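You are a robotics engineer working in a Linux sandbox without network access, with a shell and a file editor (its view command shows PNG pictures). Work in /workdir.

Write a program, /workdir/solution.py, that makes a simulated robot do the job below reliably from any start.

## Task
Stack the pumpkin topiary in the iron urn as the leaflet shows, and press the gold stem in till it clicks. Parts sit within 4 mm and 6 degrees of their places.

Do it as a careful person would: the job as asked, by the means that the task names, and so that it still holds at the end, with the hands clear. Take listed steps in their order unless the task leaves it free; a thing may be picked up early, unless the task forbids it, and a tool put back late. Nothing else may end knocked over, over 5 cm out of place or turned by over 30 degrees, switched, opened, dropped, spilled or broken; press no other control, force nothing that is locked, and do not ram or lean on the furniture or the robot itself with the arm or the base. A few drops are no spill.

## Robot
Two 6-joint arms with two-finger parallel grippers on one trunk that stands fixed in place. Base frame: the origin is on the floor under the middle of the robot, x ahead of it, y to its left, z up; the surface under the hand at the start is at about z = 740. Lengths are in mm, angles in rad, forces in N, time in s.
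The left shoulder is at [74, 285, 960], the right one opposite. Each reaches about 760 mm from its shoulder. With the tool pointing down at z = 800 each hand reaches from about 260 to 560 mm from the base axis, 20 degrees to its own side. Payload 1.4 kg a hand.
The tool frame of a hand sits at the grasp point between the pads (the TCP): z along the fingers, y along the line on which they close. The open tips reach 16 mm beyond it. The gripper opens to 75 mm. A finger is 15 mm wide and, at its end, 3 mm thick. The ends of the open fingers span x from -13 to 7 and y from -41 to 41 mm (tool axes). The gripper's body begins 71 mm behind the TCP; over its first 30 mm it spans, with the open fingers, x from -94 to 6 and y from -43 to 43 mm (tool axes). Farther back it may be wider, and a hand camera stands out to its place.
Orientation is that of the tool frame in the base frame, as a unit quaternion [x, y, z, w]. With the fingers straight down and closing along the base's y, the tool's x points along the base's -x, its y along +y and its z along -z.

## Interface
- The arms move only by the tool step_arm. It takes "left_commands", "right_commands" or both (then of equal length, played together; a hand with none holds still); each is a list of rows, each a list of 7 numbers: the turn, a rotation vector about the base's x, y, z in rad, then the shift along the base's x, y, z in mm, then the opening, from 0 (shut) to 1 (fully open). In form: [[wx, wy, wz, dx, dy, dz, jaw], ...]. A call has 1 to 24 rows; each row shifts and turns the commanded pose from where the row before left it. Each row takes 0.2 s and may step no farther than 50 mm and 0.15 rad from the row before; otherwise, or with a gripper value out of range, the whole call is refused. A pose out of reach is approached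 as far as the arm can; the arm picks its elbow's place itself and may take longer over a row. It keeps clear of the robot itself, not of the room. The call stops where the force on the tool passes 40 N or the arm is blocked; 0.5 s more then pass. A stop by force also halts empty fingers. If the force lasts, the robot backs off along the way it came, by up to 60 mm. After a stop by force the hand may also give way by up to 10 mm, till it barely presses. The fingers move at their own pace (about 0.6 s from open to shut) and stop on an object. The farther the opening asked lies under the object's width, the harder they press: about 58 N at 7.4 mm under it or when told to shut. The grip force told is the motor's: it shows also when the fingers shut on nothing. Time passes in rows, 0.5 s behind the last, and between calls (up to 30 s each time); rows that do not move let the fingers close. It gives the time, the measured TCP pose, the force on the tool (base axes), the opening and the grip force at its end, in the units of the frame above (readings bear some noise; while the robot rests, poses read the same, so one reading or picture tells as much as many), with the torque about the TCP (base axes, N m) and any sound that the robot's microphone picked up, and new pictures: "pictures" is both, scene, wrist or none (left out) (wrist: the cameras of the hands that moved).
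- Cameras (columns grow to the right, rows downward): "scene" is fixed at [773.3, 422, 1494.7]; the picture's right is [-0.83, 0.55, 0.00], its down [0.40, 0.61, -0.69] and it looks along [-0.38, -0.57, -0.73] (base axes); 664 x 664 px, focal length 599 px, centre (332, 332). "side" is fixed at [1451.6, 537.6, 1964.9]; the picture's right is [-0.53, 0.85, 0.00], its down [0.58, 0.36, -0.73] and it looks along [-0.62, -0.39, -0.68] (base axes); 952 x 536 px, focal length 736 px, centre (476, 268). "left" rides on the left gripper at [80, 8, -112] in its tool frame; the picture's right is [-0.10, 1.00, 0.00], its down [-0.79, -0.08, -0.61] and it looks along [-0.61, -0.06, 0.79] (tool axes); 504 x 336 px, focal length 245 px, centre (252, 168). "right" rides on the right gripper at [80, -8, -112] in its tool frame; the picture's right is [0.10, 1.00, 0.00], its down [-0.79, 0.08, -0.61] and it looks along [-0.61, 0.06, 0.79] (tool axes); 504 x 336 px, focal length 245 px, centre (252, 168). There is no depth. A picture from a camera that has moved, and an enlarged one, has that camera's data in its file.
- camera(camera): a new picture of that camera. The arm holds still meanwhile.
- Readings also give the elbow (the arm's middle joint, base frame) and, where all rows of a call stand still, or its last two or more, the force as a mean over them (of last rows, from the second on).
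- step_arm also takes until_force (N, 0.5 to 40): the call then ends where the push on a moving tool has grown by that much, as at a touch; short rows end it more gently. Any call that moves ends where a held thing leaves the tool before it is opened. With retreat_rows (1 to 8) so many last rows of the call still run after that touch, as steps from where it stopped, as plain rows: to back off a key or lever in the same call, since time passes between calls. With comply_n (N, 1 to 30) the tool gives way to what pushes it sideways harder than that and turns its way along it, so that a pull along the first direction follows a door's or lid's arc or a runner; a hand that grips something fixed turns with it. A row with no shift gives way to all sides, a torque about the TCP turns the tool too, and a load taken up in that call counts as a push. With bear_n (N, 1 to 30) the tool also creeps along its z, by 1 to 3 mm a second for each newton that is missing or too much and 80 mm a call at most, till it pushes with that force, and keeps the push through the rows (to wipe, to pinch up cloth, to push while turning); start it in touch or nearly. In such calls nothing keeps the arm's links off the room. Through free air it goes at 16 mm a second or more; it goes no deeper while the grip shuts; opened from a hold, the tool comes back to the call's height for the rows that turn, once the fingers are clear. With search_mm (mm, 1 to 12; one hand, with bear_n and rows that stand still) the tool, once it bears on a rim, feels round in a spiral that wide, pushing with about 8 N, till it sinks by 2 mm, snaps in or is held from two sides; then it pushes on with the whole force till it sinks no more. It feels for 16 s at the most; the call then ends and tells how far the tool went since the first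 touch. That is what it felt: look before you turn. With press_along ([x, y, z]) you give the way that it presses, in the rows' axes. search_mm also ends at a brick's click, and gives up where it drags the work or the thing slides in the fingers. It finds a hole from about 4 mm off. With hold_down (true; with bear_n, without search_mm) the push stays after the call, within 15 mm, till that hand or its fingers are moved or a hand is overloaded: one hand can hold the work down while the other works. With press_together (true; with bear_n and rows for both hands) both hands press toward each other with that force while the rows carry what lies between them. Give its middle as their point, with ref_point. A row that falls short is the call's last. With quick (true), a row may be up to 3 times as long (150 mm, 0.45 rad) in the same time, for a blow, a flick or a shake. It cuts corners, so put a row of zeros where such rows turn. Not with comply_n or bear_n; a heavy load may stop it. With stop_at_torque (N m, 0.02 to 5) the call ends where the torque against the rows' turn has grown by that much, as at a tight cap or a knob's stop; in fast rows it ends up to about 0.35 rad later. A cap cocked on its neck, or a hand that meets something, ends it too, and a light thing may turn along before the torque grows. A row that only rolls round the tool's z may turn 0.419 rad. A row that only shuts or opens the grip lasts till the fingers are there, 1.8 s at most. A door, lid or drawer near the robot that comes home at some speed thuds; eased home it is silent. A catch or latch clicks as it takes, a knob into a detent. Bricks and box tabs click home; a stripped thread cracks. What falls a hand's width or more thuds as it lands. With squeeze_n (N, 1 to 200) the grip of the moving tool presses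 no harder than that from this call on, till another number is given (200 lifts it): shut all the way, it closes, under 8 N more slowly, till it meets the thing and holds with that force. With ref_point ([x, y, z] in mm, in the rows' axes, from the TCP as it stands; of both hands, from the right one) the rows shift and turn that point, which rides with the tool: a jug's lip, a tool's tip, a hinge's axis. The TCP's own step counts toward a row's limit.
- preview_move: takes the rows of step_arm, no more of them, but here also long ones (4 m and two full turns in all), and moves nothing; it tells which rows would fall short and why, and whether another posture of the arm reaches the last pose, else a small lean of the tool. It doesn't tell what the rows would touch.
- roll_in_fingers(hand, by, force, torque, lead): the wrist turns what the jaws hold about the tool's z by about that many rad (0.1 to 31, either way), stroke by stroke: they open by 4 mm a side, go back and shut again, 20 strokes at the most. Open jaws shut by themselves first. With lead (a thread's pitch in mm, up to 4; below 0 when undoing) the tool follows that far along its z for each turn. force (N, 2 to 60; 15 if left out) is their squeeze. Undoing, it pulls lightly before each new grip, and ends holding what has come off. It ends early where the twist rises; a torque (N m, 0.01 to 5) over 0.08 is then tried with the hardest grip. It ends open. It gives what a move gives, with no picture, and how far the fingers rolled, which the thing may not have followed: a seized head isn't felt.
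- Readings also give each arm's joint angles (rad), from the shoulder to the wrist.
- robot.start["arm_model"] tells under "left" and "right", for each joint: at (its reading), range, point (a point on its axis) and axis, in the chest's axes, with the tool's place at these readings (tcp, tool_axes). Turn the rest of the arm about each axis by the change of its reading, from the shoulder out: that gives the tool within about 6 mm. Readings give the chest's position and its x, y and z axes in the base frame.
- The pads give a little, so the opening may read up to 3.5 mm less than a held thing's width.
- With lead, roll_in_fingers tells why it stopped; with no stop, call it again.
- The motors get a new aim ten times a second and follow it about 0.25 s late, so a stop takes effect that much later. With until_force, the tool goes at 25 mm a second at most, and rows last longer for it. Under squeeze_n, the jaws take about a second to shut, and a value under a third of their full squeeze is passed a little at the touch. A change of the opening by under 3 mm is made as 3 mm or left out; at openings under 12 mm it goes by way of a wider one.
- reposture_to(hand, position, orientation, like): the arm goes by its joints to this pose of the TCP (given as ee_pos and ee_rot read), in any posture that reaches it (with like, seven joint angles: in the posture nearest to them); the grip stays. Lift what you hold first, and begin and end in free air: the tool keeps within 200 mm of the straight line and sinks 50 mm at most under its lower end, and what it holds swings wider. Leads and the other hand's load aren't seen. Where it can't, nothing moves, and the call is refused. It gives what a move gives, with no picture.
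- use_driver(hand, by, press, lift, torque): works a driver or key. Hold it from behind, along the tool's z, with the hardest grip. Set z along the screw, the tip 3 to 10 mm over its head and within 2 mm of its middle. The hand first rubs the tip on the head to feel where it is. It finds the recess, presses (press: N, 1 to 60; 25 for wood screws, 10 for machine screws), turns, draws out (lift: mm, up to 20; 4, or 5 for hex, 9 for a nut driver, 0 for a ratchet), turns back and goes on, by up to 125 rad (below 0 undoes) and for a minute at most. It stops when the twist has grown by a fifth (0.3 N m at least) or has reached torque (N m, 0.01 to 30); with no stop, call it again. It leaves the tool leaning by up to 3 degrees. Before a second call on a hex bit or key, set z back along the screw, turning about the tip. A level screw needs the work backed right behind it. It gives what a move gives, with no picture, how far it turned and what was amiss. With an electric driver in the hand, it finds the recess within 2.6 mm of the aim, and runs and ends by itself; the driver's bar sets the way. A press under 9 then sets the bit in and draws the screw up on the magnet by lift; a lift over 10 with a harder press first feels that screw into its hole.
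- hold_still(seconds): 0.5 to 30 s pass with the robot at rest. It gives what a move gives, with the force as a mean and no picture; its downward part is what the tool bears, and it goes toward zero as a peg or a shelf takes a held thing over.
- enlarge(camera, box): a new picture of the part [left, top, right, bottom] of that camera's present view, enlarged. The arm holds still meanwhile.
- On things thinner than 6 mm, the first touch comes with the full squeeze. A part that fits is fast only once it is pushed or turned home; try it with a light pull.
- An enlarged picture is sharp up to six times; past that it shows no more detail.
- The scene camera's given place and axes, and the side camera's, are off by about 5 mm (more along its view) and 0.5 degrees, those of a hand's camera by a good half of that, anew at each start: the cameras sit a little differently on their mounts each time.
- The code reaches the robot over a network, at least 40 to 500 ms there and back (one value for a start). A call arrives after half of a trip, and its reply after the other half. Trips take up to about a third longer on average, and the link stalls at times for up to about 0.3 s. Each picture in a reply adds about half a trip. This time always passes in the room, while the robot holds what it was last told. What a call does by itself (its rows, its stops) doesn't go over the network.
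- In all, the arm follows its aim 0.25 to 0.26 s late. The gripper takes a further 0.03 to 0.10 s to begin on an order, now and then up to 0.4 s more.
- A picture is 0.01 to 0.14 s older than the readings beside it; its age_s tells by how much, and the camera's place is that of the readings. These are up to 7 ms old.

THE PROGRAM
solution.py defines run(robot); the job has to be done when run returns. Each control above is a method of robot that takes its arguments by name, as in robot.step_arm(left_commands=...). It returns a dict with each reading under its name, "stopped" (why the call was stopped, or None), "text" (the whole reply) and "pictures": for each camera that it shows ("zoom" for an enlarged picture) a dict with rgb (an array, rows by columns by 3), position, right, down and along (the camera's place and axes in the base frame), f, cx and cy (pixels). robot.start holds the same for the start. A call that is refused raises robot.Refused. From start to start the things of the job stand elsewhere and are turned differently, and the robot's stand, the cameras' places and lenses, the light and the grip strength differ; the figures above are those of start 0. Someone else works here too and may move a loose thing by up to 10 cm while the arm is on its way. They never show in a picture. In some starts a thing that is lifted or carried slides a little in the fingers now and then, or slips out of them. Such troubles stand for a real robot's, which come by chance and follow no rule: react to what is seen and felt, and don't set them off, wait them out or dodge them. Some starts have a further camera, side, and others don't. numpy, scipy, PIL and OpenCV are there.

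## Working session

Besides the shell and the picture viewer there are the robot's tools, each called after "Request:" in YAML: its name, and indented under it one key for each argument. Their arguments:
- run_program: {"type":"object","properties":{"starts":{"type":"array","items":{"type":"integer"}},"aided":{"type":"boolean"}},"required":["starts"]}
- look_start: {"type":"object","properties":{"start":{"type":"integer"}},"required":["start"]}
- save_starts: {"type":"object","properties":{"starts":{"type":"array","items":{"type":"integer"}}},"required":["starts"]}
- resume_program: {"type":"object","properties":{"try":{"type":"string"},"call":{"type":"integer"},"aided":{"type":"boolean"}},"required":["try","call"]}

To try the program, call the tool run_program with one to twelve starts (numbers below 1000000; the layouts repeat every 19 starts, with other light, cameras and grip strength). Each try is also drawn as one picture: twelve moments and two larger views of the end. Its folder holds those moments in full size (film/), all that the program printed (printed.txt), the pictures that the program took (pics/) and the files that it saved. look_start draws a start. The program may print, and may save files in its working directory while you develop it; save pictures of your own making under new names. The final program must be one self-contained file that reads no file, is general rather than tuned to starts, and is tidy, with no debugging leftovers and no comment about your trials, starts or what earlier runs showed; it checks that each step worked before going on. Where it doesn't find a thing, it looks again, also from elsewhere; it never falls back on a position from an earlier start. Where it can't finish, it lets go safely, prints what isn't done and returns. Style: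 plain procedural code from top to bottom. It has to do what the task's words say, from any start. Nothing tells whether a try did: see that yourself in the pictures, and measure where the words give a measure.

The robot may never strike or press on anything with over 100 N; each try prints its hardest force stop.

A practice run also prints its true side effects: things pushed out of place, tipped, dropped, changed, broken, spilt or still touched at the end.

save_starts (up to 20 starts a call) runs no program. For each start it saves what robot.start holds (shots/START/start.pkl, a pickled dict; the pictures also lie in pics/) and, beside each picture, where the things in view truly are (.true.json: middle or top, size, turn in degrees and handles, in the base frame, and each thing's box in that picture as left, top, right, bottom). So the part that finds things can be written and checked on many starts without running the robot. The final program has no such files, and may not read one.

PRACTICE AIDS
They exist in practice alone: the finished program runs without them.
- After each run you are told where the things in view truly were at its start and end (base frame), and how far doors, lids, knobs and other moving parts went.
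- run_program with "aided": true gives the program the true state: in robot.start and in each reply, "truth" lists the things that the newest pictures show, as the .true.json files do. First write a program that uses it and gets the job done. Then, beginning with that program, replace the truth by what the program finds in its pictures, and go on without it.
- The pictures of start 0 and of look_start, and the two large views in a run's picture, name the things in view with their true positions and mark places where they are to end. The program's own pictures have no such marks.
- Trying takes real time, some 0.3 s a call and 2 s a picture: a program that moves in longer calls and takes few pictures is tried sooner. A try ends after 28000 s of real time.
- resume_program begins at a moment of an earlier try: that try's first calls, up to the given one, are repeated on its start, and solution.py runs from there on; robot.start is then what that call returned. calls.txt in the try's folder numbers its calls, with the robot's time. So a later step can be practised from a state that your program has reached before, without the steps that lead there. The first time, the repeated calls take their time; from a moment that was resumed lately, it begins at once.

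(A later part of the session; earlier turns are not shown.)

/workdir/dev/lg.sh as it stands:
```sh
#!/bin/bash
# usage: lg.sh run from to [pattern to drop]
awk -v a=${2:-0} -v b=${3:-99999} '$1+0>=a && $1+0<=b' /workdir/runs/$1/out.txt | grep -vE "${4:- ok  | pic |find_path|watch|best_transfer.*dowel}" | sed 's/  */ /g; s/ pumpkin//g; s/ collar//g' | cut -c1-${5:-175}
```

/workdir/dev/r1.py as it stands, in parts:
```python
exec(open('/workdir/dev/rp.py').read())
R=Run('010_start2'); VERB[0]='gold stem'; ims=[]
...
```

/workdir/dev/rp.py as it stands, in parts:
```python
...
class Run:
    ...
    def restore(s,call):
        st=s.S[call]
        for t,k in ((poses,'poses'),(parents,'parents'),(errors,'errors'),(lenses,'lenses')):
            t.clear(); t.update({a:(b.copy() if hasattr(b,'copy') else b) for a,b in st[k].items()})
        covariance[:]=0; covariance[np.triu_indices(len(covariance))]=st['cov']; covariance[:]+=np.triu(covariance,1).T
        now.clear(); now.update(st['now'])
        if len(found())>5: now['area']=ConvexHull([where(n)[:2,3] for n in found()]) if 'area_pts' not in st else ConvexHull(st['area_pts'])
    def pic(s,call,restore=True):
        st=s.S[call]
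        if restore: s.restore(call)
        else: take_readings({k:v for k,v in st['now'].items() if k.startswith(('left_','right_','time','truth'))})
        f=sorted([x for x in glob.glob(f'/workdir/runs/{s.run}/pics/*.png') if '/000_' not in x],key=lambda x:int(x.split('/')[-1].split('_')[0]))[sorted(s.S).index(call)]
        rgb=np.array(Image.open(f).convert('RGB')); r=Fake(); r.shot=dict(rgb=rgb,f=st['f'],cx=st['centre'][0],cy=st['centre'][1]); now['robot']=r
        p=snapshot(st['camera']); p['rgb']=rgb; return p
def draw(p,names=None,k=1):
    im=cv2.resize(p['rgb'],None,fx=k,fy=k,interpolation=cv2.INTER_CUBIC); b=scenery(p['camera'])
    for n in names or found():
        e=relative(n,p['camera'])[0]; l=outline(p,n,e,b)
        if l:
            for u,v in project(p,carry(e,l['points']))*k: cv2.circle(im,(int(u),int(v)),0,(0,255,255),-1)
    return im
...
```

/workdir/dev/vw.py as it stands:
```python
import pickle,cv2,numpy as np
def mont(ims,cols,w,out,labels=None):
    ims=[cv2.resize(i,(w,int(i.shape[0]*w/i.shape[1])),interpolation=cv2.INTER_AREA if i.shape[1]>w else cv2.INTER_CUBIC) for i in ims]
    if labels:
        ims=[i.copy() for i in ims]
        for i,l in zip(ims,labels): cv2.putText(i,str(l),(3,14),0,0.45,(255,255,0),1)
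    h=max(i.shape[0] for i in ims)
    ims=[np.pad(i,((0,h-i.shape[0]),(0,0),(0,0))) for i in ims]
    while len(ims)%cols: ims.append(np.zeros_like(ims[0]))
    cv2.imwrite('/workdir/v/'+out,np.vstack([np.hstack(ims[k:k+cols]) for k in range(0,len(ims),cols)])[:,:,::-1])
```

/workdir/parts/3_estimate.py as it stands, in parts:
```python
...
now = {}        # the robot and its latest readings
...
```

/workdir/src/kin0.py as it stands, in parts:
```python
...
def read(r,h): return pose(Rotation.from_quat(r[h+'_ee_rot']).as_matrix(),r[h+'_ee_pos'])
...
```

```bash
cd /workdir && dev/lg.sh 012_start7 437 510 " pic |find_path|watch|ok +(red|yel|whi|ora|bro|gre|gol|ste|urn)" 150; dev/lg.sh 012_start7 545 575 " pic |find_path|watch|ok " 220;  dev/lg.sh 012_start2 360 378 " pic |find_path|watch|ok " 150; dev/lg.sh 012_start8 376 390 " pic |find_path|watch|ok " 250
```

```text
 437.5 - travel left [ 0.22 -0.65 2.4 0.55 -0.87 -0.93] = True tcp [ 324.1 262.3 1036.4] F [-0.1, 0.4, 0.1] open 73.5 
 437.5 - misfit white 178 = 0.26 P[ 0.5 0.1 177.1]/1/-108 e[ 1.6 9. -0.6] t0/0 
 437.5 < add_part = True [3.7s]
 437.5 - best_transfer first dowel (arr(18, 4, 4), arr(18,)) 18.50 = (0.01, left, P[-3.8 -0.6 39.6]/150/-171, None) 
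 437.5 > add_part first dowel 205.50
 437.5 - best_transfer first dowel (arr(18, 4, 4), arr(18,)) 18.50 = (0.01, left, P[-3.8 -0.6 39.6]/150/-171, None) 
 437.5 > pick left first dowel P[-3.8 -0.6 39.6]/150/-171
 441.7 - set_jaw left 27.80 = None tcp [ 324.3 262. 1036.9] F [-0.1, -0.6, 0.1] open 28.0 
 450.1 - travel left [-0.88 0.8 1.35 0.48 -0.11 -0.16] = True tcp [ 389.2 -102.4 827.7] F [-1.0, 1.7, -0.3] open 28.0 
 450.1 ok dowel holder sup 0.95 col 0.98 sur 1.6 sh 0.96 e[ 2. 8.5 -0.2] t0/0
 450.1 NO first dowel + sup 0.09 col 1.00 sur 0.2 sh 0.64 e[-30.8 113.9 0.5] t0/0
 450.1 - reach left P[ 388.5 -103.7 825.6]/150/117 4 = True miss [-1.4 -1.1 -2.5 0.4 0.3 -0. ] 
 452.8 - reach left P[ 388.5 -103.7 803.6]/150/117 2 = True miss [ 0.1 -0.1 1.3 -0.1 -0.1 0. ] 
 452.8 ok dowel holder sup 0.96 col 0.98 sur 1.5 sh 0.48 e[ 2. 8.6 -0.2] t0/0
 452.8 NO first dowel + sup 0.07 col 1.00 sur 3.8 sh 0.62 e[-30.8 113.9 0.5] t0/0
 460.7 - reach left P[ 388.5 -103.7 785.6]/150/117 = False miss [ 1.4 -1.2 2.2 -0.3 -0.3 0.1] 
 462.6 - reach left P[ 388.5 -103.7 825.6]/150/117 3 = True miss [ 0.4 -0.2 3.1 -0.1 -0. 0.1] 
 462.6 < pick = False 
 469.3 - travel left [ 0.22 -0.62 2.38 0.56 -0.88 -1.16] = True tcp [ 339.1 263.2 1041.8] F [0.5, -0.1, 0.4] open 28.0 
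 469.3 - best_transfer first dowel (arr(18, 4, 4), arr(18,)) 18.50 = (0.06, right, P[ 0.8 -5. 38.8]/140/-81, None) 
 469.3 > pick right first dowel P[ 0.8 -5. 38.8]/140/-81
 469.3 - set_jaw right 27.80 = None tcp [ 327.2 -134.9 1010.1] F [0.6, -0.6, -0.5] open 27.8 
 473.3 - travel right [ 0.56 0.23 2.38 -0.16 -0.1 0.01] = True tcp [ 384.6 -110. 825. ] F [0.9, 0.2, -0.4] open 27.8 
 473.3 ok dowel holder sup 0.94 col 0.99 sur 0.9 sh 0.60 e[ 2. 8.7 -0.2] t0/0
 473.3 NO first dowel + sup 0.06 col 0.38 sur 0.1 sh 0.64 e[-30.9 114. 0.5] t0/0
 473.3 - reach right P[ 385.6 -109.3 824.8]/140/-153 4 = True miss [ 1.1 1. -0.3 0.3 0.1 -0.6] 
 476.2 - reach right P[ 385.6 -109.3 802.8]/140/-153 2 = True miss [-0.2 0.2 0.1 0.1 0. 0.3] 
 476.2 ok dowel holder sup 0.99 col 1.00 sur 0.8 sh 0.23 e[ 2. 8.6 -0.2] t0/0
 476.2 NO first dowel + sup 0.02 col 0.31 sur 0.1 sh 0.65 e[-30.9 114. 0.5] t0/0
 478.1 - reach right P[ 385.6 -109.3 784.8]/140/-153 = True miss [-0.1 0.2 -0.6 -0.1 -0.1 0.2] 
 480.2 - set_jaw right 0 = None tcp [ 384.6 -108.9 784.6] F [0.3, -0.2, 0.4] open 0.0 
 483.1 - set_jaw right 27.80 = None tcp [ 384.4 -108.8 784.3] F [0.5, 0.0, 0.6] open 28.0 
 485.2 - reach right P[ 370.7 -115.8 826.8]/140/-153 3 = True miss [-1.3 0.4 1.9 -0. 0. 0. ] 
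 485.2 < pick = False 
 489.1 - travel right [ 0.33 -0.58 2.52 0.07 0.55 0.86] = True tcp [ 341.7 -134.5 1024.9] F [0.9, 0.0, 0.5] open 28.0 
 489.1 - best_transfer first dowel (arr(18, 4, 4), arr(18,)) 18.50 = (0.21, right, P[ 3.6 -3.6 38.8]/140/-45, None) 
 489.1 > pick right first dowel P[ 3.6 -3.6 38.8]/140/-45
 489.1 - set_jaw right 27.80 = None tcp [ 341.7 -134.5 1024.9] F [0.9, 0.0, 0.5] open 28.0 
 493.0 - travel right [0.41 0.28 2.28 0.02 0.38 0.65] = True tcp [ 385.6 -112.8 824.7] F [-0.6, 0.5, 0.3] open 28.0 
 493.0 NO yellow + sup 0.27 col 0.00 sur 4.0 sh 0.24 e[ 1.3 9.3 -0.6] t0/0
 493.0 ok dowel holder sup 0.98 col 0.93 sur 0.2 sh 0.37 e[ 2.1 8.7 -0.2] t0/0
 493.0 NO first dowel + sup 0.11 col 0.44 sur 0.1 sh 0.63 e[-30.8 114. 0.5] t0/0
 493.0 - reach right P[ 387.9 -111.5 824.8]/140/-117 4 = True miss [ 1.6 1.8 0.5 -0. -0.1 -0.4] 
 496.0 - reach right P[ 387.9 -111.5 802.8]/140/-117 2 = True miss [-0.9 -0.5 0.5 -0.1 0.2 -0. ] 
 496.0 ok dowel holder sup 0.99 col 0.95 sur 0.4 sh 0.25 e[ 2.1 8.6 -0.2] t0/0
 496.0 NO first dowel + sup 0.10 col 0.37 sur 2.1 sh 0.65 e[-30.7 114. 0.5] t0/0
 500.3 - reach right P[ 387.9 -111.5 784.8]/140/-117 = True miss [-0.3 -0.4 0.4 -0.2 -0.1 -0. ] 
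 502.4 - set_jaw right 0 = None tcp [ 388.3 -110.8 784.5] F [0.1, -0.3, -0.2] open 0.0 
 505.4 - set_jaw right 27.80 = None tcp [ 388.2 -110.6 784.6] F [0.3, -0.2, -0.1] open 28.0 
 507.4 - reach right P[ 381.3 -124.4 826.9]/140/-117 3 = True miss [ 0.7 -0.3 2.6 -0. -0.1 0.1] 
 507.4 < pick = False 
 547.4 - travel right [ 0.69 0.3 2.23 0.11 -0.55 -0.64] = True tcp [ 383.6 -106. 825. ] F [-0.1, -0.8, -1.0] open 28.0 
 547.4 NO first dowel + sup 0.22 col 0.60 sur 33.3 sh 0.92 e[-30.7 114. 0.5] t0/0
 547.4 - reach right P[ 385.3 -106.1 824.8]/140/171 4 = True miss [ 2. -0.1 -0.3 -0.3 -0.2 -0.6] 
 550.1 - reach right P[ 385.3 -106.1 802.8]/140/171 2 = True miss [ 0.2 -0.6 -0.5 -0.1 0.2 0.2] 
 550.1 NO first dowel + sup 0.27 col 0.35 sur 13.9 sh 0.86 e[-30.7 114. 0.5] t0/0
 552.0 - reach right P[ 385.3 -106.2 784.8]/140/171 = True miss [0.3 0.4 0.6 0.1 0. 0.3] 
 554.3 - set_jaw right 0 = None tcp [ 384.9 -106.6 784.1] F [-0.9, 0.0, 0.8] open 0.0 
 557.2 - set_jaw right 27.80 = None tcp [ 384.6 -106.8 783.9] F [-0.4, -0.4, -0.1] open 28.0 
 560.2 - reach right P[ 369.4 -104.2 826.3]/140/171 3 = True miss [-1.1 -0.7 -1. -0. 0.3 0. ] 
 560.2 < pick = False 
 565.2 - travel right [ 0.24 -0.53 2.46 0.14 0.66 0.54] = True tcp [ 336.7 -136.6 1023.3] F [0.1, 1.0, 0.2] open 28.0 
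 565.2 - best_transfer first dowel (arr(18, 4, 4), arr(18,)) 18.50 = (0.29, left, P[-5. -3.6 37.8]/130/-144, None) 
 565.2 > pick left first dowel P[-5. -3.6 37.8]/130/-144
 565.2 - set_jaw left 27.80 = None tcp [ 315.1 267.8 1035.6] F [-0.2, -0.6, 0.9] open 28.0 
 565.2 !! 430 None ['left hand out of reach, approached as far as the arm can: row 24 (row 24: the arm would meet the other arm; short by 5.0 mm and 0.0 rad)']
 571.9 !! 431 None ['left hand out of reach, approached as far as the arm can: row 1 (row 1: the arm would meet the other arm; short by 4.0 mm and 0.017 rad)']
 573.0 !! 432 None ['left hand out of reach, approached as far as the arm can: row 3 (row 3: the arm would meet the other arm; short by 4.0 mm and 0.0 rad)']
 574.4 - travel left [-0.97 0.64 1.84 -0.18 0.25 0.26] = False tcp [386.3 -96.6 835.8] F [0.1, 0.3, 0.4] open 28.0 
 574.4 < pick = False 
 366.6 - travel left [-0.96 1.15 0.7 0.75 0.03 0.04] = True tcp [ 409.4 -181.8 829.4] F [-1.0, 2.3, 0.2] open 28.2 
 366.6 - reach left P[ 408.4 -181.1 825.5]/150/130 4 = True miss [-2.4 0.4 -4. 0.2 -0.1 -0.3] 
 368.3 - reach left P[ 408.4 -181.1 803.5]/150/130 2 = True miss [-0.9 0.5 -2.2 0.1 0.5 -0.1] 
 375.5 - reach left P[ 408.2 -180.8 785.4]/150/130 = False miss [-0.8 2.2 -4.7 0.4 0.2 0.1] 
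 377.8 - reach left P[ 408.2 -180.8 825.4]/150/130 3 = True miss [-0.5 0.3 -1.8 0.3 0.1 -0.1] 
 377.8 < pick = False 
 379.8 - set_jaw left 27.80 = None tcp [ 227.7 223.7 1072.9] F [0.3, 0.0, -0.2] open 27.5 
 387.1 - travel left [-1.09 1.09 0.77 0.77 0.01 -0.04] = True tcp [ 332.2 -197.7 828. ] F [-1.3, 2.3, 0.8] open 27.5 
 388.2 - reach left P[ 330.9 -198.4 825.9]/155/119 4 = True miss [ 0.4 -0.3 0.5 -0.2 -0. 0.3] 
 388.2 !! 332 None ['left hand out of reach, approached as far as the arm can: row 2 (row 2: the arm would meet the other arm; short by 3.0 mm and 0.0 rad)']
 389.2 - reach left P[ 330.9 -198.4 803.9]/155/119 2 = False miss [ 0. 1.8 -14.3 0.1 -0. -0.1] 
 389.2 < pick = False 
```

```bash
cd /workdir && dev/lg.sh 012_start7 0 62 "find_path|watch|best_transfer|reach|set_jaw" 110 | grep -vE "ok +(red|yel|whi|ora|bro|gre|gol|ste)" | head -90; dev/lg.sh 012_start7 236 262 "find_path|watch|best_transfer|reach|set_jaw" 110 | grep -vE "ok +(red|yel|whi|ora|bro|gre|gol|ste)" | head -40
```

```text
 0.0 > survey
 0.0 pic 1 scene None
 0.0 pic 2 right None
 0.0 pic 3 left None
 0.0 pic 4 side None
 0.0 ok left tool sup 0.96 col 0.99 sur 1.2 sh 0.93 
 0.0 ok right tool sup 0.96 col 1.00 sur 2.5 sh 0.96 
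 0.0 pic 5 scene [90, 425, 201, 535]
 0.0 - seek scene red = True 
 0.0 pic 6 scene [201, 485, 311, 596]
 0.0 - seek scene yellow = True 
 0.0 pic 7 scene [292, 195, 403, 305]
 0.0 - seek scene orange = True 
 0.0 pic 8 scene [263, 301, 374, 413]
 0.0 pic 9 scene [412, 305, 524, 417]
 0.0 - seek scene urn = False 
 0.0 pic 10 scene [358, 311, 469, 422]
 0.0 - seek scene white = True 
 0.0 pic 11 scene [412, 287, 523, 398]
 0.0 - seek scene green = True 
 0.0 pic 12 scene [254, 413, 364, 524]
 0.0 - seek scene brown = True 
 0.0 pic 13 scene [348, 255, 471, 377]
 0.0 pic 14 scene [335, 487, 512, 664]
 0.0 pic 15 scene [383, 203, 495, 315]
 0.0 - seek scene dowel holder = False 
 0.0 pic 16 scene [349, 273, 460, 384]
 0.0 pic 17 scene [383, 210, 494, 321]
 0.0 - seek scene stem rest = True 
 0.0 pic 18 scene [361, 237, 471, 348]
 0.0 pic 19 scene [252, 255, 363, 366]
 0.0 - seek scene gold stem = False 
 14.2 - travel left [-0.52 -0.57 2.46 0.56 -0.12 -0.68] = True tcp [285.2 188.4 952. ] F [0.5, -0.5, 0.3] open
 18.2 - travel right [ 0.11 -0.22 2.24 0.68 0.48 0.73] = True tcp [ 328.4 -208.9 942.8] F [1.5, -0.5, 0.9] ope
 20.8 - travel left [ 0.41 -0.11 2.11 1.07 -0.62 -1.48] = True tcp [312.6 349.9 938.6] F [-1.1, -1.9, -0.4] op
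 20.8 pic 23 left None
 20.8 ok left tool sup 0.90 col 1.00 sur 0.2 sh 0.97 
 20.8 pic 24 left [193, 75, 335, 170]
 20.8 - seek left urn = True 
 20.8 pic 25 left [159, 127, 244, 183]
 20.8 pic 26 left [0, 0, 258, 172]
 20.8 - seek left dowel holder = True 
 20.8 pic 27 left [168, 137, 252, 193]
 20.8 pic 28 left [158, 117, 242, 173]
 20.8 pic 29 left [159, 134, 243, 190]
 20.8 - seek left gold stem = False 
 27.2 - travel left [ 0.28 0.08 1.87 1.06 -0.83 -0.82] = True tcp [363.4 294. 978.2] F [-1.1, -0.2, 1.1] open 
 29.8 - travel right [-0.35 0.25 1.76 1.24 0.54 1.55] = True tcp [ 362.3 -347.4 934.7] F [-0.8, 1.5, 0.0] open
 29.8 pic 32 right None
 29.8 ok right tool sup 0.96 col 1.00 sur 0.5 sh 0.95 
 29.8 NO dowel holder + sup 0.18 col 0.22 sur 1.0 sh 0.57 e[-275.8 397.1 -0.2] t0/0
 29.8 ok urn sup 0.79 col 0.13 sur 8.5 sh 1.00 e[ 1.1 10.7 -0.1] t0/0
 29.8 pic 33 right [165, 110, 249, 166]
 29.8 - seek right gold stem = True 
 34.1 - travel right [ 0.29 -0.26 2.26 0.42 0.54 0.57] = True tcp [ 348.7 -135.9 976.4] F [-0.1, -0.3, 0.1] op
 34.1 > search_around (red, yellow, orange, urn, white, green, brown, dowel holder, stem rest, gold stem) 1
 34.1 < search_around = () 
 34.1 > search_around (red, yellow, orange, urn, white, green, brown, dowel holder, gold stem) 4
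 34.1 < search_around = () 
 34.1 < survey = () [8.2s]
 34.1 - choose_front = None 
 34.1 > add_part third dowel 79.50
 34.1 > pick left third dowel P[ 2. 0. 40.3]/170/180
 42.0 - travel left [-0.38 0.08 2.46 0.78 -0.06 0.41] = True tcp [189.8 227.1 828.1] F [1.1, 0.1, 0.0] open 28
 42.0 pic 37 left [3, 0, 477, 317]
 42.0 pic 38 left None
 42.0 > find_again dowel holder (left)
 42.0 pic 39 left None
 42.0 pic 40 left [0, 203, 199, 336]
 42.0 - seek left dowel holder = True 
 42.0 < find_again = True 
 42.0 < pick = False 
 48.3 - travel left [ 0.28 0.05 1.87 1.08 -0.82 -0.93] = True tcp [364.5 298.9 980.3] F [-0.4, 0.1, -0.4] open
 48.3 > pick right third dowel P[-3.6 -1.2 39.6]/150/-162
 53.3 - travel right [ 0.52 0.31 2.18 0.15 -0. 0.16] = True tcp [ 389.3 -103.3 826.2] F [-1.2, -1.5, 0.3] open
 53.3 pic 44 right [0, 0, 504, 336]
 53.3 NO urn + sup 0.31 col 1.00 sur 1.0 sh 0.61 e[ 3.7 13.3 -0.1] t0/0
 53.3 NO second dowel + sup 0.23 col 0.56 sur 11.0 sh 0.71 e[-50.1 -2.2 0.5] t0/0
 53.3 NO dowel holder + sup 0.36 col 0.70 sur 0.2 sh 0.40 e[-66.1 49.7 -0.2] t0/0
 53.3 ok third dowel sup 0.83 col 0.82 sur 0.4 sh 0.64 e[ 2.8 13.5 0.5] t0/0
 57.3 pic 48 right [166, 60, 337, 173]
 57.3 NO second dowel + sup 0.36 col 0.94 sur 7.3 sh 0.44 e[-49.8 -2.7 0.5] t0/0
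 57.3 ok third dowel sup 0.86 col 0.82 sur 1.6 sh 0.64 e[ 3. 13.2 0.4] t0/0
 240.5 - travel right [ 0.57 0.09 2.49 -0.04 -0.02 0.12] = True tcp [ 337.8 -125.9 827.2] F [0.0, -0.3, 0.3] o
 240.5 pic 195 right [57, 0, 504, 298]
 240.5 NO first dowel + sup 0.01 col 0.00 sur 0.0 sh 0.60 e[-117.9 29.8 0.5] t0/0
 240.5 ok urn sup 0.89 col 1.00 sur 6.0 sh 0.36 e[2.6 9.2 0.1] t0/0
 240.5 NO dowel holder + sup 0.30 col 0.52 sur 3.0 sh 0.57 e[-65.3 45.7 -0.2] t0/0
 240.5 NO second dowel + sup 0.28 col 0.71 sur 7.9 sh 0.62 e[-65.3 45.7 0.5] t0/0
 240.5 pic 196 right None
 240.5 NO dowel holder + sup 0.29 col 0.52 sur 2.7 sh 0.57 e[-65.3 45.7 -0.2] t0/0
 240.5 NO first dowel + sup 0.04 col 0.00 sur 0.1 sh 0.61 e[-117.9 29.5 0.5] t0/0
 240.5 ok urn sup 0.89 col 1.00 sur 2.9 sh 0.37 e[2.7 9.3 0.1] t0/0
 240.5 NO second dowel + sup 0.26 col 0.72 sur 4.7 sh 0.61 e[-65.3 45.6 0.5] t0/0
 240.5 > find_again dowel holder (right)
 240.5 pic 197 right None
 240.5 ok urn sup 0.89 col 1.00 sur 2.9 sh 0.37 e[2.7 9.4 0.1] t0/0
 240.5 pic 198 right [0, 0, 340, 227]
 240.5 - seek right dowel holder = True 
 240.5 < find_again = True 
 240.5 < pick = False 
 246.1 - travel right [ 0.58 -0.66 2.53 0.21 0.18 0.76] = True tcp [ 311.9 -125.6 1005.4] F [-0.5, -0.9, -0.3]
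 246.1 > pick right second dowel P[ 0.7 -4.4 39.2]/145/-81
 250.0 - travel right [ 0.38 0.23 2.32 -0.01 0.01 0.16] = True tcp [ 397.8 -160.3 823.9] F [-0.4, -0.1, 0.0] o
 250.0 pic 201 right [89, 0, 396, 205]
 250.0 ok urn sup 0.78 col 1.00 sur 4.5 sh 0.27 e[2.4 9.7 0.2] t0/0
 250.0 NO first dowel + sup 0.06 col 0.42 sur 0.2 sh 0.65 e[-15.3 60.5 0.5] t0/0
 250.0 ok dowel holder sup 0.93 col 0.98 sur 2.7 sh 0.84 e[ 1.8 8. -0.2] t0/0
 250.0 ok second dowel sup 0.85 col 0.90 sur 0.1 sh 0.64 e[1.9 8. 0.5] t0/0
 253.9 pic 205 right [165, 57, 341, 175]
 253.9 ok dowel holder sup 0.96 col 0.98 sur 0.3 sh 0.28 e[ 1.9 7.9 -0.2] t0/0
 253.9 NO first dowel + sup 0.03 col 0.35 sur 0.0 sh 0.36 e[-15. 60.3 0.5] t0/0
 253.9 ok second dowel sup 0.87 col 0.86 sur 0.1 sh 0.64 e[1.9 7.9 0.4] t0/0
```

```bash
cd /workdir && cat > dev/r4.py <<'P'
exec(open('/workdir/dev/rp.py').read())
R=Run(sys.argv[1]); ims=[]; L=[]
cs=sorted(R.S)
for c in map(int,sys.argv[2:]):
    p=R.pic(c); nx=cs[min(cs.index(c)+1,len(cs)-1)]
    st=R.S[nx]; keep={k:v for k,v in now.items()}; R.restore(nx); now.update(keep)
    ims.append(draw(p)); L.append('%d %s'%(c,p['camera']))
mont(ims,4,450,'a.png',L)
P
python dev/r4.py 012_start7 1 8 13 18 23 26 39 40
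```

```text
(no output)
```

View /workdir/v/a.png

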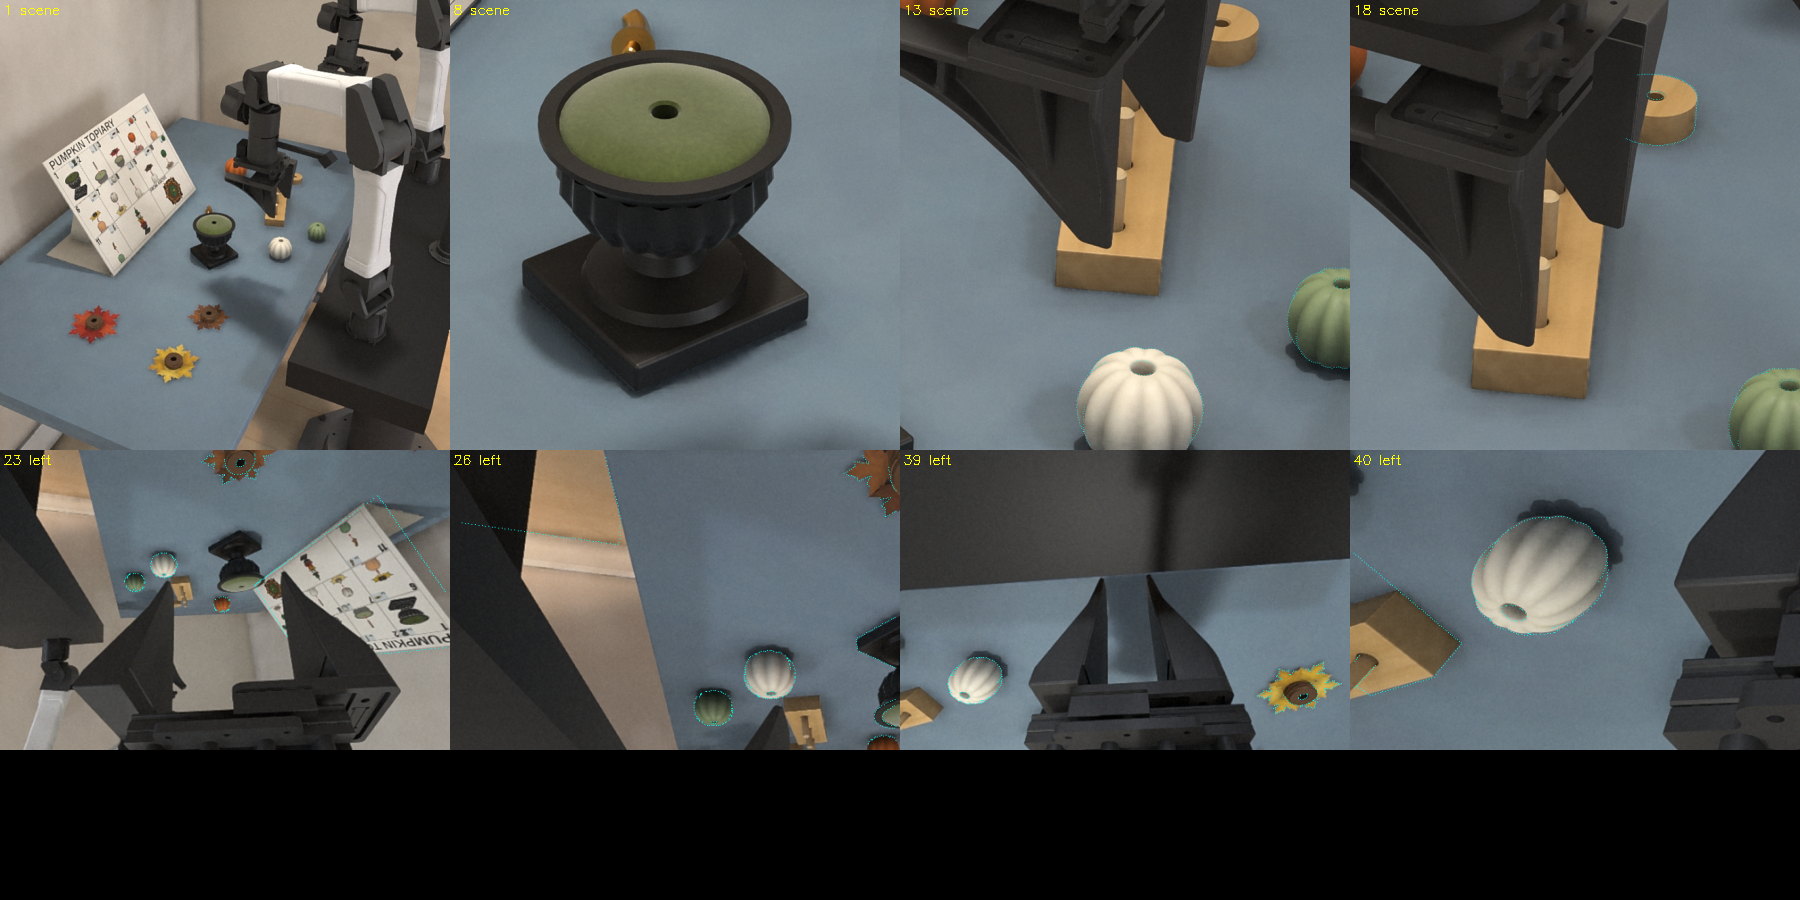

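```bash
cd /workdir && ls && wc -l parts/* && cat mk.sh && cat parts/1_base.py parts/2_shapes.py
```

```text
dev
exp
mk.sh
parts
pics
runs
shots
solution.py
src
start0
v
  127 parts/1_base.py
  149 parts/2_shapes.py
  183 parts/3_estimate.py
  306 parts/4_vision.py
   90 parts/5_find.py
  335 parts/6_plan.py
  125 parts/7_move.py
  355 parts/8_job.py
 1670 total
#!/bin/bash
cd /workdir; python - "$@" <<'P'
import glob,sys
s="\n\n".join(open(f).read().rstrip("\n")+"\n" for f in sorted(glob.glob('parts/[0-9]_*.py')))
for f in sys.argv[1:]: s+=open(f'dev/{f}.py').read()
open('solution.py','w').write(s)
P
"""Stack the pumpkin topiary in its iron urn and press the gold stem in till it clicks.

The arms' readings are degrees off, so the program keeps one joint estimate (a Kalman filter)
of the arms' errors, the cameras' places and the parts' poses. It refines that estimate by
fitting the parts' outlines to its pictures, and plans each grasp and path against it.
Lengths are in mm, angles in rad, and a pose is a 4 x 4 matrix.
"""
import cv2
import numpy as np
from numpy.linalg import inv, norm
from scipy.spatial import ConvexHull
from scipy.spatial.transform import Rotation

DEG = np.pi / 180
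TABLE = 740.0
SIDE = {"left": 1.0, "right": -1.0}
OTHER = {"left": "right", "right": "left"}
X, Y, Z = 0, 1, 2


# ---------------------------------------------------------------- geometry

def pose(rotation, position):
    result = np.eye(4)
    result[:3, :3], result[:3, 3] = rotation, position
    return result


def shift(x=0.0, y=0.0, z=0.0):
    """A pure shift; arrays give a stack of poses."""
    offset = np.stack(np.broadcast_arrays(x, y, z), -1)
    result = np.zeros(offset.shape[:-1] + (4, 4)) + np.eye(4)
    result[..., :3, 3] = offset
    return result


def spin(axis, angle):
    """A pure turn about X, Y or Z; an array gives a stack of poses."""
    result = np.zeros(np.shape(angle) + (4, 4)) + np.eye(4)
    i, j = (axis + 1) % 3, (axis + 2) % 3
    result[..., i, i] = result[..., j, j] = np.cos(angle)
    result[..., j, i], result[..., i, j] = np.sin(angle), -np.sin(angle)
    return result


def carry(frame, points):
    """Points given in a frame (or a stack of frames), seen from outside it."""
    return np.asarray(points) @ np.swapaxes(frame[..., :3, :3], -1, -2) + frame[..., None, :3, 3]


def nudged(start, step):
    """The pose shifted by step[:3] and turned about its own origin by step[3:]."""
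    return pose(Rotation.from_rotvec(step[3:]).as_matrix() @ start[:3, :3], start[:3, 3] + step[:3])


def gap(start, end):
    """The step that nudges one pose onto another."""
    turn = Rotation.from_matrix(end[:3, :3] @ start[:3, :3].T).as_rotvec()
    return np.r_[end[:3, 3] - start[:3, 3], turn]


def heading(frame):
    return np.arctan2(frame[1, 0], frame[0, 0])


def lean(frame):
    return np.arccos(np.clip(frame[..., 2, 2], -1, 1))


def crossing(vector):
    x, y, z = vector
    return np.array([[0, -z, y], [z, 0, -x], [-y, x, 0]])


def grid(*axes):
    """All combinations of the values, as one flat array for each axis."""
    return [values.ravel() for values in np.meshgrid(*axes, indexing="ij")]


# ---------------------------------------------------------------- the arms

DOWN = np.diag([-1.0, 1.0, -1.0, 1.0])
UPPER_ARM, FOREARM, FOREARM_RISE, WRIST = 264.0, 245.0, 60.0, 74.0
FLANGE = shift(-44, 0, -166.3) @ DOWN
JOINT_AXES = (Z, Y, Y, Y, X, Z)
JOINT_LOW = np.array([-2.0, -1.5, 0.36, -1.535, -1.4, -2.059])
JOINT_HIGH = np.array([2.0, 2.059, 3.0, 1.535, 1.4, 2.059])
FULL_OPENING = 75.0


def shoulder(hand):
    return shift(60, 300 * SIDE[hand], 960)


def link_frames(joints):
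    """The frames of the six links and of the tool, from the shoulder."""
    mounts = (shift(), shift(20), shift(0, 0, UPPER_ARM) @ spin(Y, -np.pi / 2),
              shift(FOREARM, 0, FOREARM_RISE) @ spin(Y, -np.pi / 2), shift(0, 0, -WRIST), shift())
    frames = [np.eye(4)]
    for i, (mount, axis) in enumerate(zip(mounts, JOINT_AXES)):
        frames.append(frames[-1] @ mount @ spin(axis, joints[..., i]))
    return np.stack(frames[1:] + [frames[-1] @ FLANGE], -3)


def solve_joints(tool):
    """The joint angles that put the tool at a pose given from the shoulder; NaN if too far."""
    wrist = tool @ inv(FLANGE)
    x, y, z = np.moveaxis(wrist[..., :3, 3], -1, 0)
    swing = np.arctan2(y, x)
    local = spin(Z, -swing) @ wrist
    pitch = np.arctan2(local[..., 0, 2], local[..., 2, 2])
    out, up = np.hypot(x, y) - 20 + WRIST * np.sin(pitch), z + WRIST * np.cos(pitch)
    fore = np.hypot(FOREARM, FOREARM_RISE)
    cosine = (out ** 2 + up ** 2 - UPPER_ARM ** 2 - fore ** 2) / (2 * UPPER_ARM * fore)
    bend = np.arccos(np.where(np.abs(cosine) <= 1, cosine, np.nan))
    lift = np.arctan2(out, up) - np.arctan2(fore * np.sin(bend), UPPER_ARM + fore * cosine)
    elbow = bend + np.arctan2(FOREARM_RISE, FOREARM)
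    return np.stack([swing, lift, elbow, pitch + np.pi - lift - elbow,
                     -np.arcsin(np.clip(local[..., 1, 2], -1, 1)),
                     np.arctan2(local[..., 1, 0], local[..., 1, 1])], -1)


def spare(joints):
    """How far the joints are from their nearest limit; below zero if out of reach."""
    return np.nan_to_num(np.minimum(joints - JOINT_LOW, JOINT_HIGH - joints).min(-1), nan=-1.0)


# ---------------------------------------------------------------- shapes

def skin(rings, creases=(), plain=(), painted=None):
    """A closed mesh over a stack of rings.

    Its outline is fitted to pictures, except on the plain bands; the creases are rings that
    show even inside the outline; the painted bands (all, if not told) have the thing's colour.
    """
    count, around = rings.shape[:2]
    band, step = grid(np.arange(count - 1), np.arange(around))
    a, b = band * around + step, band * around + (step + 1) % around
    faces = np.r_[np.c_[a, b, b + around], np.c_[a, b + around, a + around]]
    upper = len(a)
    edges = np.r_[np.c_[b, b + around, a, upper + b], np.c_[a, b + around, upper + a, a],
                  np.c_[a, b, a, upper + a - around]]
    used = ~np.isin(band, plain)
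    crease = np.r_[np.zeros(2 * upper, bool), np.isin(band, creases)]
    keep = crease | np.r_[used, used, used & (band > 0) & ~np.isin(band - 1, plain)]
    paint = np.tile(used if painted is None else np.isin(band, painted), 3)
    return {"points": rings.reshape(-1, 3), "faces": faces, "edges": edges[keep],
            "crease": crease[keep], "paint": paint[keep]}


def joined(*meshes):
    points = np.cumsum([0] + [len(mesh["points"]) for mesh in meshes])
    faces = np.cumsum([0] + [len(mesh["faces"]) for mesh in meshes])
    offsets = {"faces": points, "edges": np.c_[points, points, faces, faces]}
    return {key: np.concatenate([mesh[key] + offsets[key][i] if key in offsets else mesh[key]
                                 for i, mesh in enumerate(meshes)]) for key in meshes[0]}


def lathe(profile, around=48):
    """Rings of a round shape, from (radius, height) pairs."""
    radius, height = np.array(profile, float).T
    radius, angle = np.maximum(radius, 0.05), np.arange(around) * 2 * np.pi / around
    return np.stack([np.outer(radius, np.cos(angle)), np.outer(radius, np.sin(angle)),
                     np.outer(height, np.ones(around))], -1)


def slab(sections):
    """Rings of a closed shape, from rectangles given as (x0, x1, y0, y1, z)."""
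    rings = np.array([[(x1, y1, z), (x0, y1, z), (x0, y0, z), (x1, y0, z)]
                      for x0, x1, y0, y1, z in sections], float)
    first, last = (0.99 * ring.mean(0) + 0.01 * ring for ring in (rings[0], rings[-1]))
    return np.r_[[first], rings, [last]]


def block(half_x, half_y, bottom, top):
    return slab([(-half_x, half_x, -half_y, half_y, z) for z in (bottom, top)])


def urn_mesh():
    bowl = [(0, 12), (33, 12), (33, 16), (16, 28), (16, 40), (34, 55), (42, 72), (43, 89.5),
            (49.8, 89.5), (49.8, 92.6), (44, 92.6), (44, 92), (41.6, 92), (40.6, 93.5), (36, 95.9),
            (22, 97.2), (6, 97.8), (5.05, 96.8), (5.05, 80), (0, 80)]
    return joined(skin(lathe(bowl, 60), creases=[12, 17], plain=[*range(7), 10, 11, 17, 18],
                       painted=range(12, 16)),
                  skin(block(41.7, 41.7, 0, 14.6), painted=()))


def collar_mesh(radius):
    hub = [(5.6, 0), (18.2, 0), (18.2, 12), (16.5, 14), (5.9, 14), (5.6, 13.2), (5.6, 0)]
    half = np.array([(1, 0), (0.752, 0.126), (0.745, 0.22), (0.471, 0.135), (0.576, 0.309),
                     (0.531, 0.386), (0.3, 0.347), (0, 0.15)]) * (radius - 15) + (15, 0)
    rim = np.c_[np.r_[half[:0:-1] * (1, -1), half], np.full(15, 2.55)]
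    core = 0.99 * np.array([0.3 * radius + 10.5, 0, 2.55]) + 0.01 * rim
    pieces = [skin(lathe(hub, 36), creases=[5], plain=[0, 5], painted=())]
    for angle in np.arange(6) * 60 * DEG:
        leaf = skin(carry(spin(Z, angle), [core - (0, 0, 0.3), rim, core + (0, 0, 0.3)]))
        ends = leaf["edges"][:, :2]
        outer = ((ends >= 17) & (ends <= 27)).all(1)
        pieces.append({**leaf, **{key: leaf[key][outer] for key in ("edges", "crease", "paint")}})
    return joined(*pieces)


def pumpkin_mesh(radius, height, hole):
    side = np.array([(0.3, 0), (0.556, 0.02), (0.674, 0.059), (0.777, 0.117), (0.865, 0.191),
                     (0.934, 0.28), (0.981, 0.387), (1, 0.5), (0.987, 0.604), (0.947, 0.698),
                     (0.885, 0.783), (0.801, 0.86), (0.688, 0.927), (0.558, 0.977), (0.426, 1),
                     (0.305, 1)]) * (radius, height)
    bore = [(hole, height - 0.7), (hole - 0.5, height - 2), (hole - 0.5, height - 12)]
    rings = lathe(np.r_[[(0, 1)], side, bore, [(0, height - 12)]], 60)
    rings[1:17, :, :2] *= 1 - np.tile([0, 0.013, 0.042, 0.089, 0.042, 0.013], 10)[:, None]
    return skin(rings, creases=[17], plain=[17, 18, 19])


def stem_mesh():
    """The stem from its round sections as (x, z, radius, slant); z = 0 lies under its flange."""
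    sections = [(0, -10.9, 0, 0), (0, -10.9, 2.45, 0), (0, -10.15, 3.2, 0), (0, 0, 3.2, 0),
                (0, 0, 9.7, 0), (0, 2.2, 9.7, 0), (0, 2.3, 8.6, 0), (0, 7, 6.6, 0),
                (0.2, 13, 5.75, 0.14), (1.1, 20, 5.65, 0.3), (3.5, 27, 5.35, 0.51),
                (6.55, 30.9, 5.3, 0.65), (6.55, 30.9, 0, 0.65)]
    return skin(np.array([carry(shift(x, 0, z) @ spin(Y, slant), lathe([(radius, 0)], 20)[0])
                          for x, z, radius, slant in sections]))


FINGER_SECTIONS = np.array([(-94, 6.6, 2.8, 27, -62), (-50.3, 6.6, 1.9, 18, -38),
                            (-28.9, 6.6, 1, 7.2, -12.4), (-6.8, 6.6, 0, 2.4, 14),
                            (-4.6, 5.6, 0.4, 2.3, 15.5)])


def fingers_mesh(opening):
    """Both fingers in the tool frame; only their tapered ends are fitted."""
    x0, x1, inner, outer, z = FINGER_SECTIONS.T
    inner, outer = inner + opening / 2, outer + opening / 2
    return joined(*[skin(slab(np.c_[x0, x1, y0, y1, z]), plain=[0, 1])
                    for y0, y1 in ((inner, outer), (-outer, -inner))])


LEAFLET_FACE = spin(X, -27 * DEG)
MESHES = {
    "urn": urn_mesh(),
    "red collar": collar_mesh(59.0),
    "yellow collar": collar_mesh(53.1),
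    "brown collar": collar_mesh(46.7),
    "orange pumpkin": pumpkin_mesh(32.5, 52, 5.3),
    "white pumpkin": pumpkin_mesh(28.0, 46, 5.3),
    "green pumpkin": pumpkin_mesh(23.4, 40, 3.8),
    "dowel holder": skin(block(79.7, 24.8, 0, 21.6)),
    "stem rest": skin(lathe([(4, 0), (20, 0), (20, 15.7), (4, 15.7), (4, 0)]), [3], [3]),
    "gold stem": stem_mesh(),
    "leaflet": skin(carry(LEAFLET_FACE, block(210, 1, 0, 297))),
}
DOWELS = ("first dowel", "second dowel", "third dowel")
for dowel in DOWELS:
    MESHES[dowel] = skin(lathe([(0, 0), (3.3, 0), (4.9, 1.6), (4.9, 45.4), (3.3, 47), (0, 47)], 24))


def arm_balls(hand, opening):
    """Balls that cover an arm, as rows of (link, x, y, z, radius); link 6 is the tool."""
    finger = [(-3.5, 1.4, 13.5, 1.8), (5, 1.4, 13.5, 1.8), (-15, 2.7, 0, 3), (-5, 2.7, 2, 3),
              (4, 2.7, 0, 3), (-27, 4.3, -14, 4.5), (-12, 4.3, -14, 4.5), (3, 4.3, -14, 4.5),
              (-41, 8, -32, 9), (-20, 8, -32, 9), (0, 8, -32, 9), (-60, 14, -56, 16),
              (-33, 14, -56, 16), (-6, 14, -56, 16), (-82, 14, -66, 17)]
    balls = [(6, x, side * (y + opening / 2), z, r) for x, y, z, r in finger for side in (1, -1)]
    balls += [(6, x, y, -82, 22) for x in (-76, -44, -12) for y in (-28, 0, 28)]
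    balls += [(6, x, 6 * SIDE[hand], -126, 12) for x in (10, 35, 60)]
    balls += [(6, 88, 9 * SIDE[hand], -122, 15), (6, -47, 0, -115, 40), (6, -44, 0, -145, 36),
              (6, -44, 0, -175, 42), (3, 0, 0, 0, 50), (3, 0, 0, -37, 45), (3, 45, 0, -74, 45)]
    balls += [(2, x, 0, 60, 42) for x in (20, 75, 130, 185)]
    balls += [(2, 0, 0, 0, 50)] + [(1, 0, 0, z, 45) for z in (66, 132, 198)]
    return np.array(balls)


GRIPPER_BODY = skin(slab([(-94, 6, -44, 44, z) for z in (-95, -66)]))
PLATFORM, PLATFORM_HALF = shift(40, 0, 840), (120, 430, 30)
PLATFORM_MESH = skin(block(120, 430, -30, 30))
```

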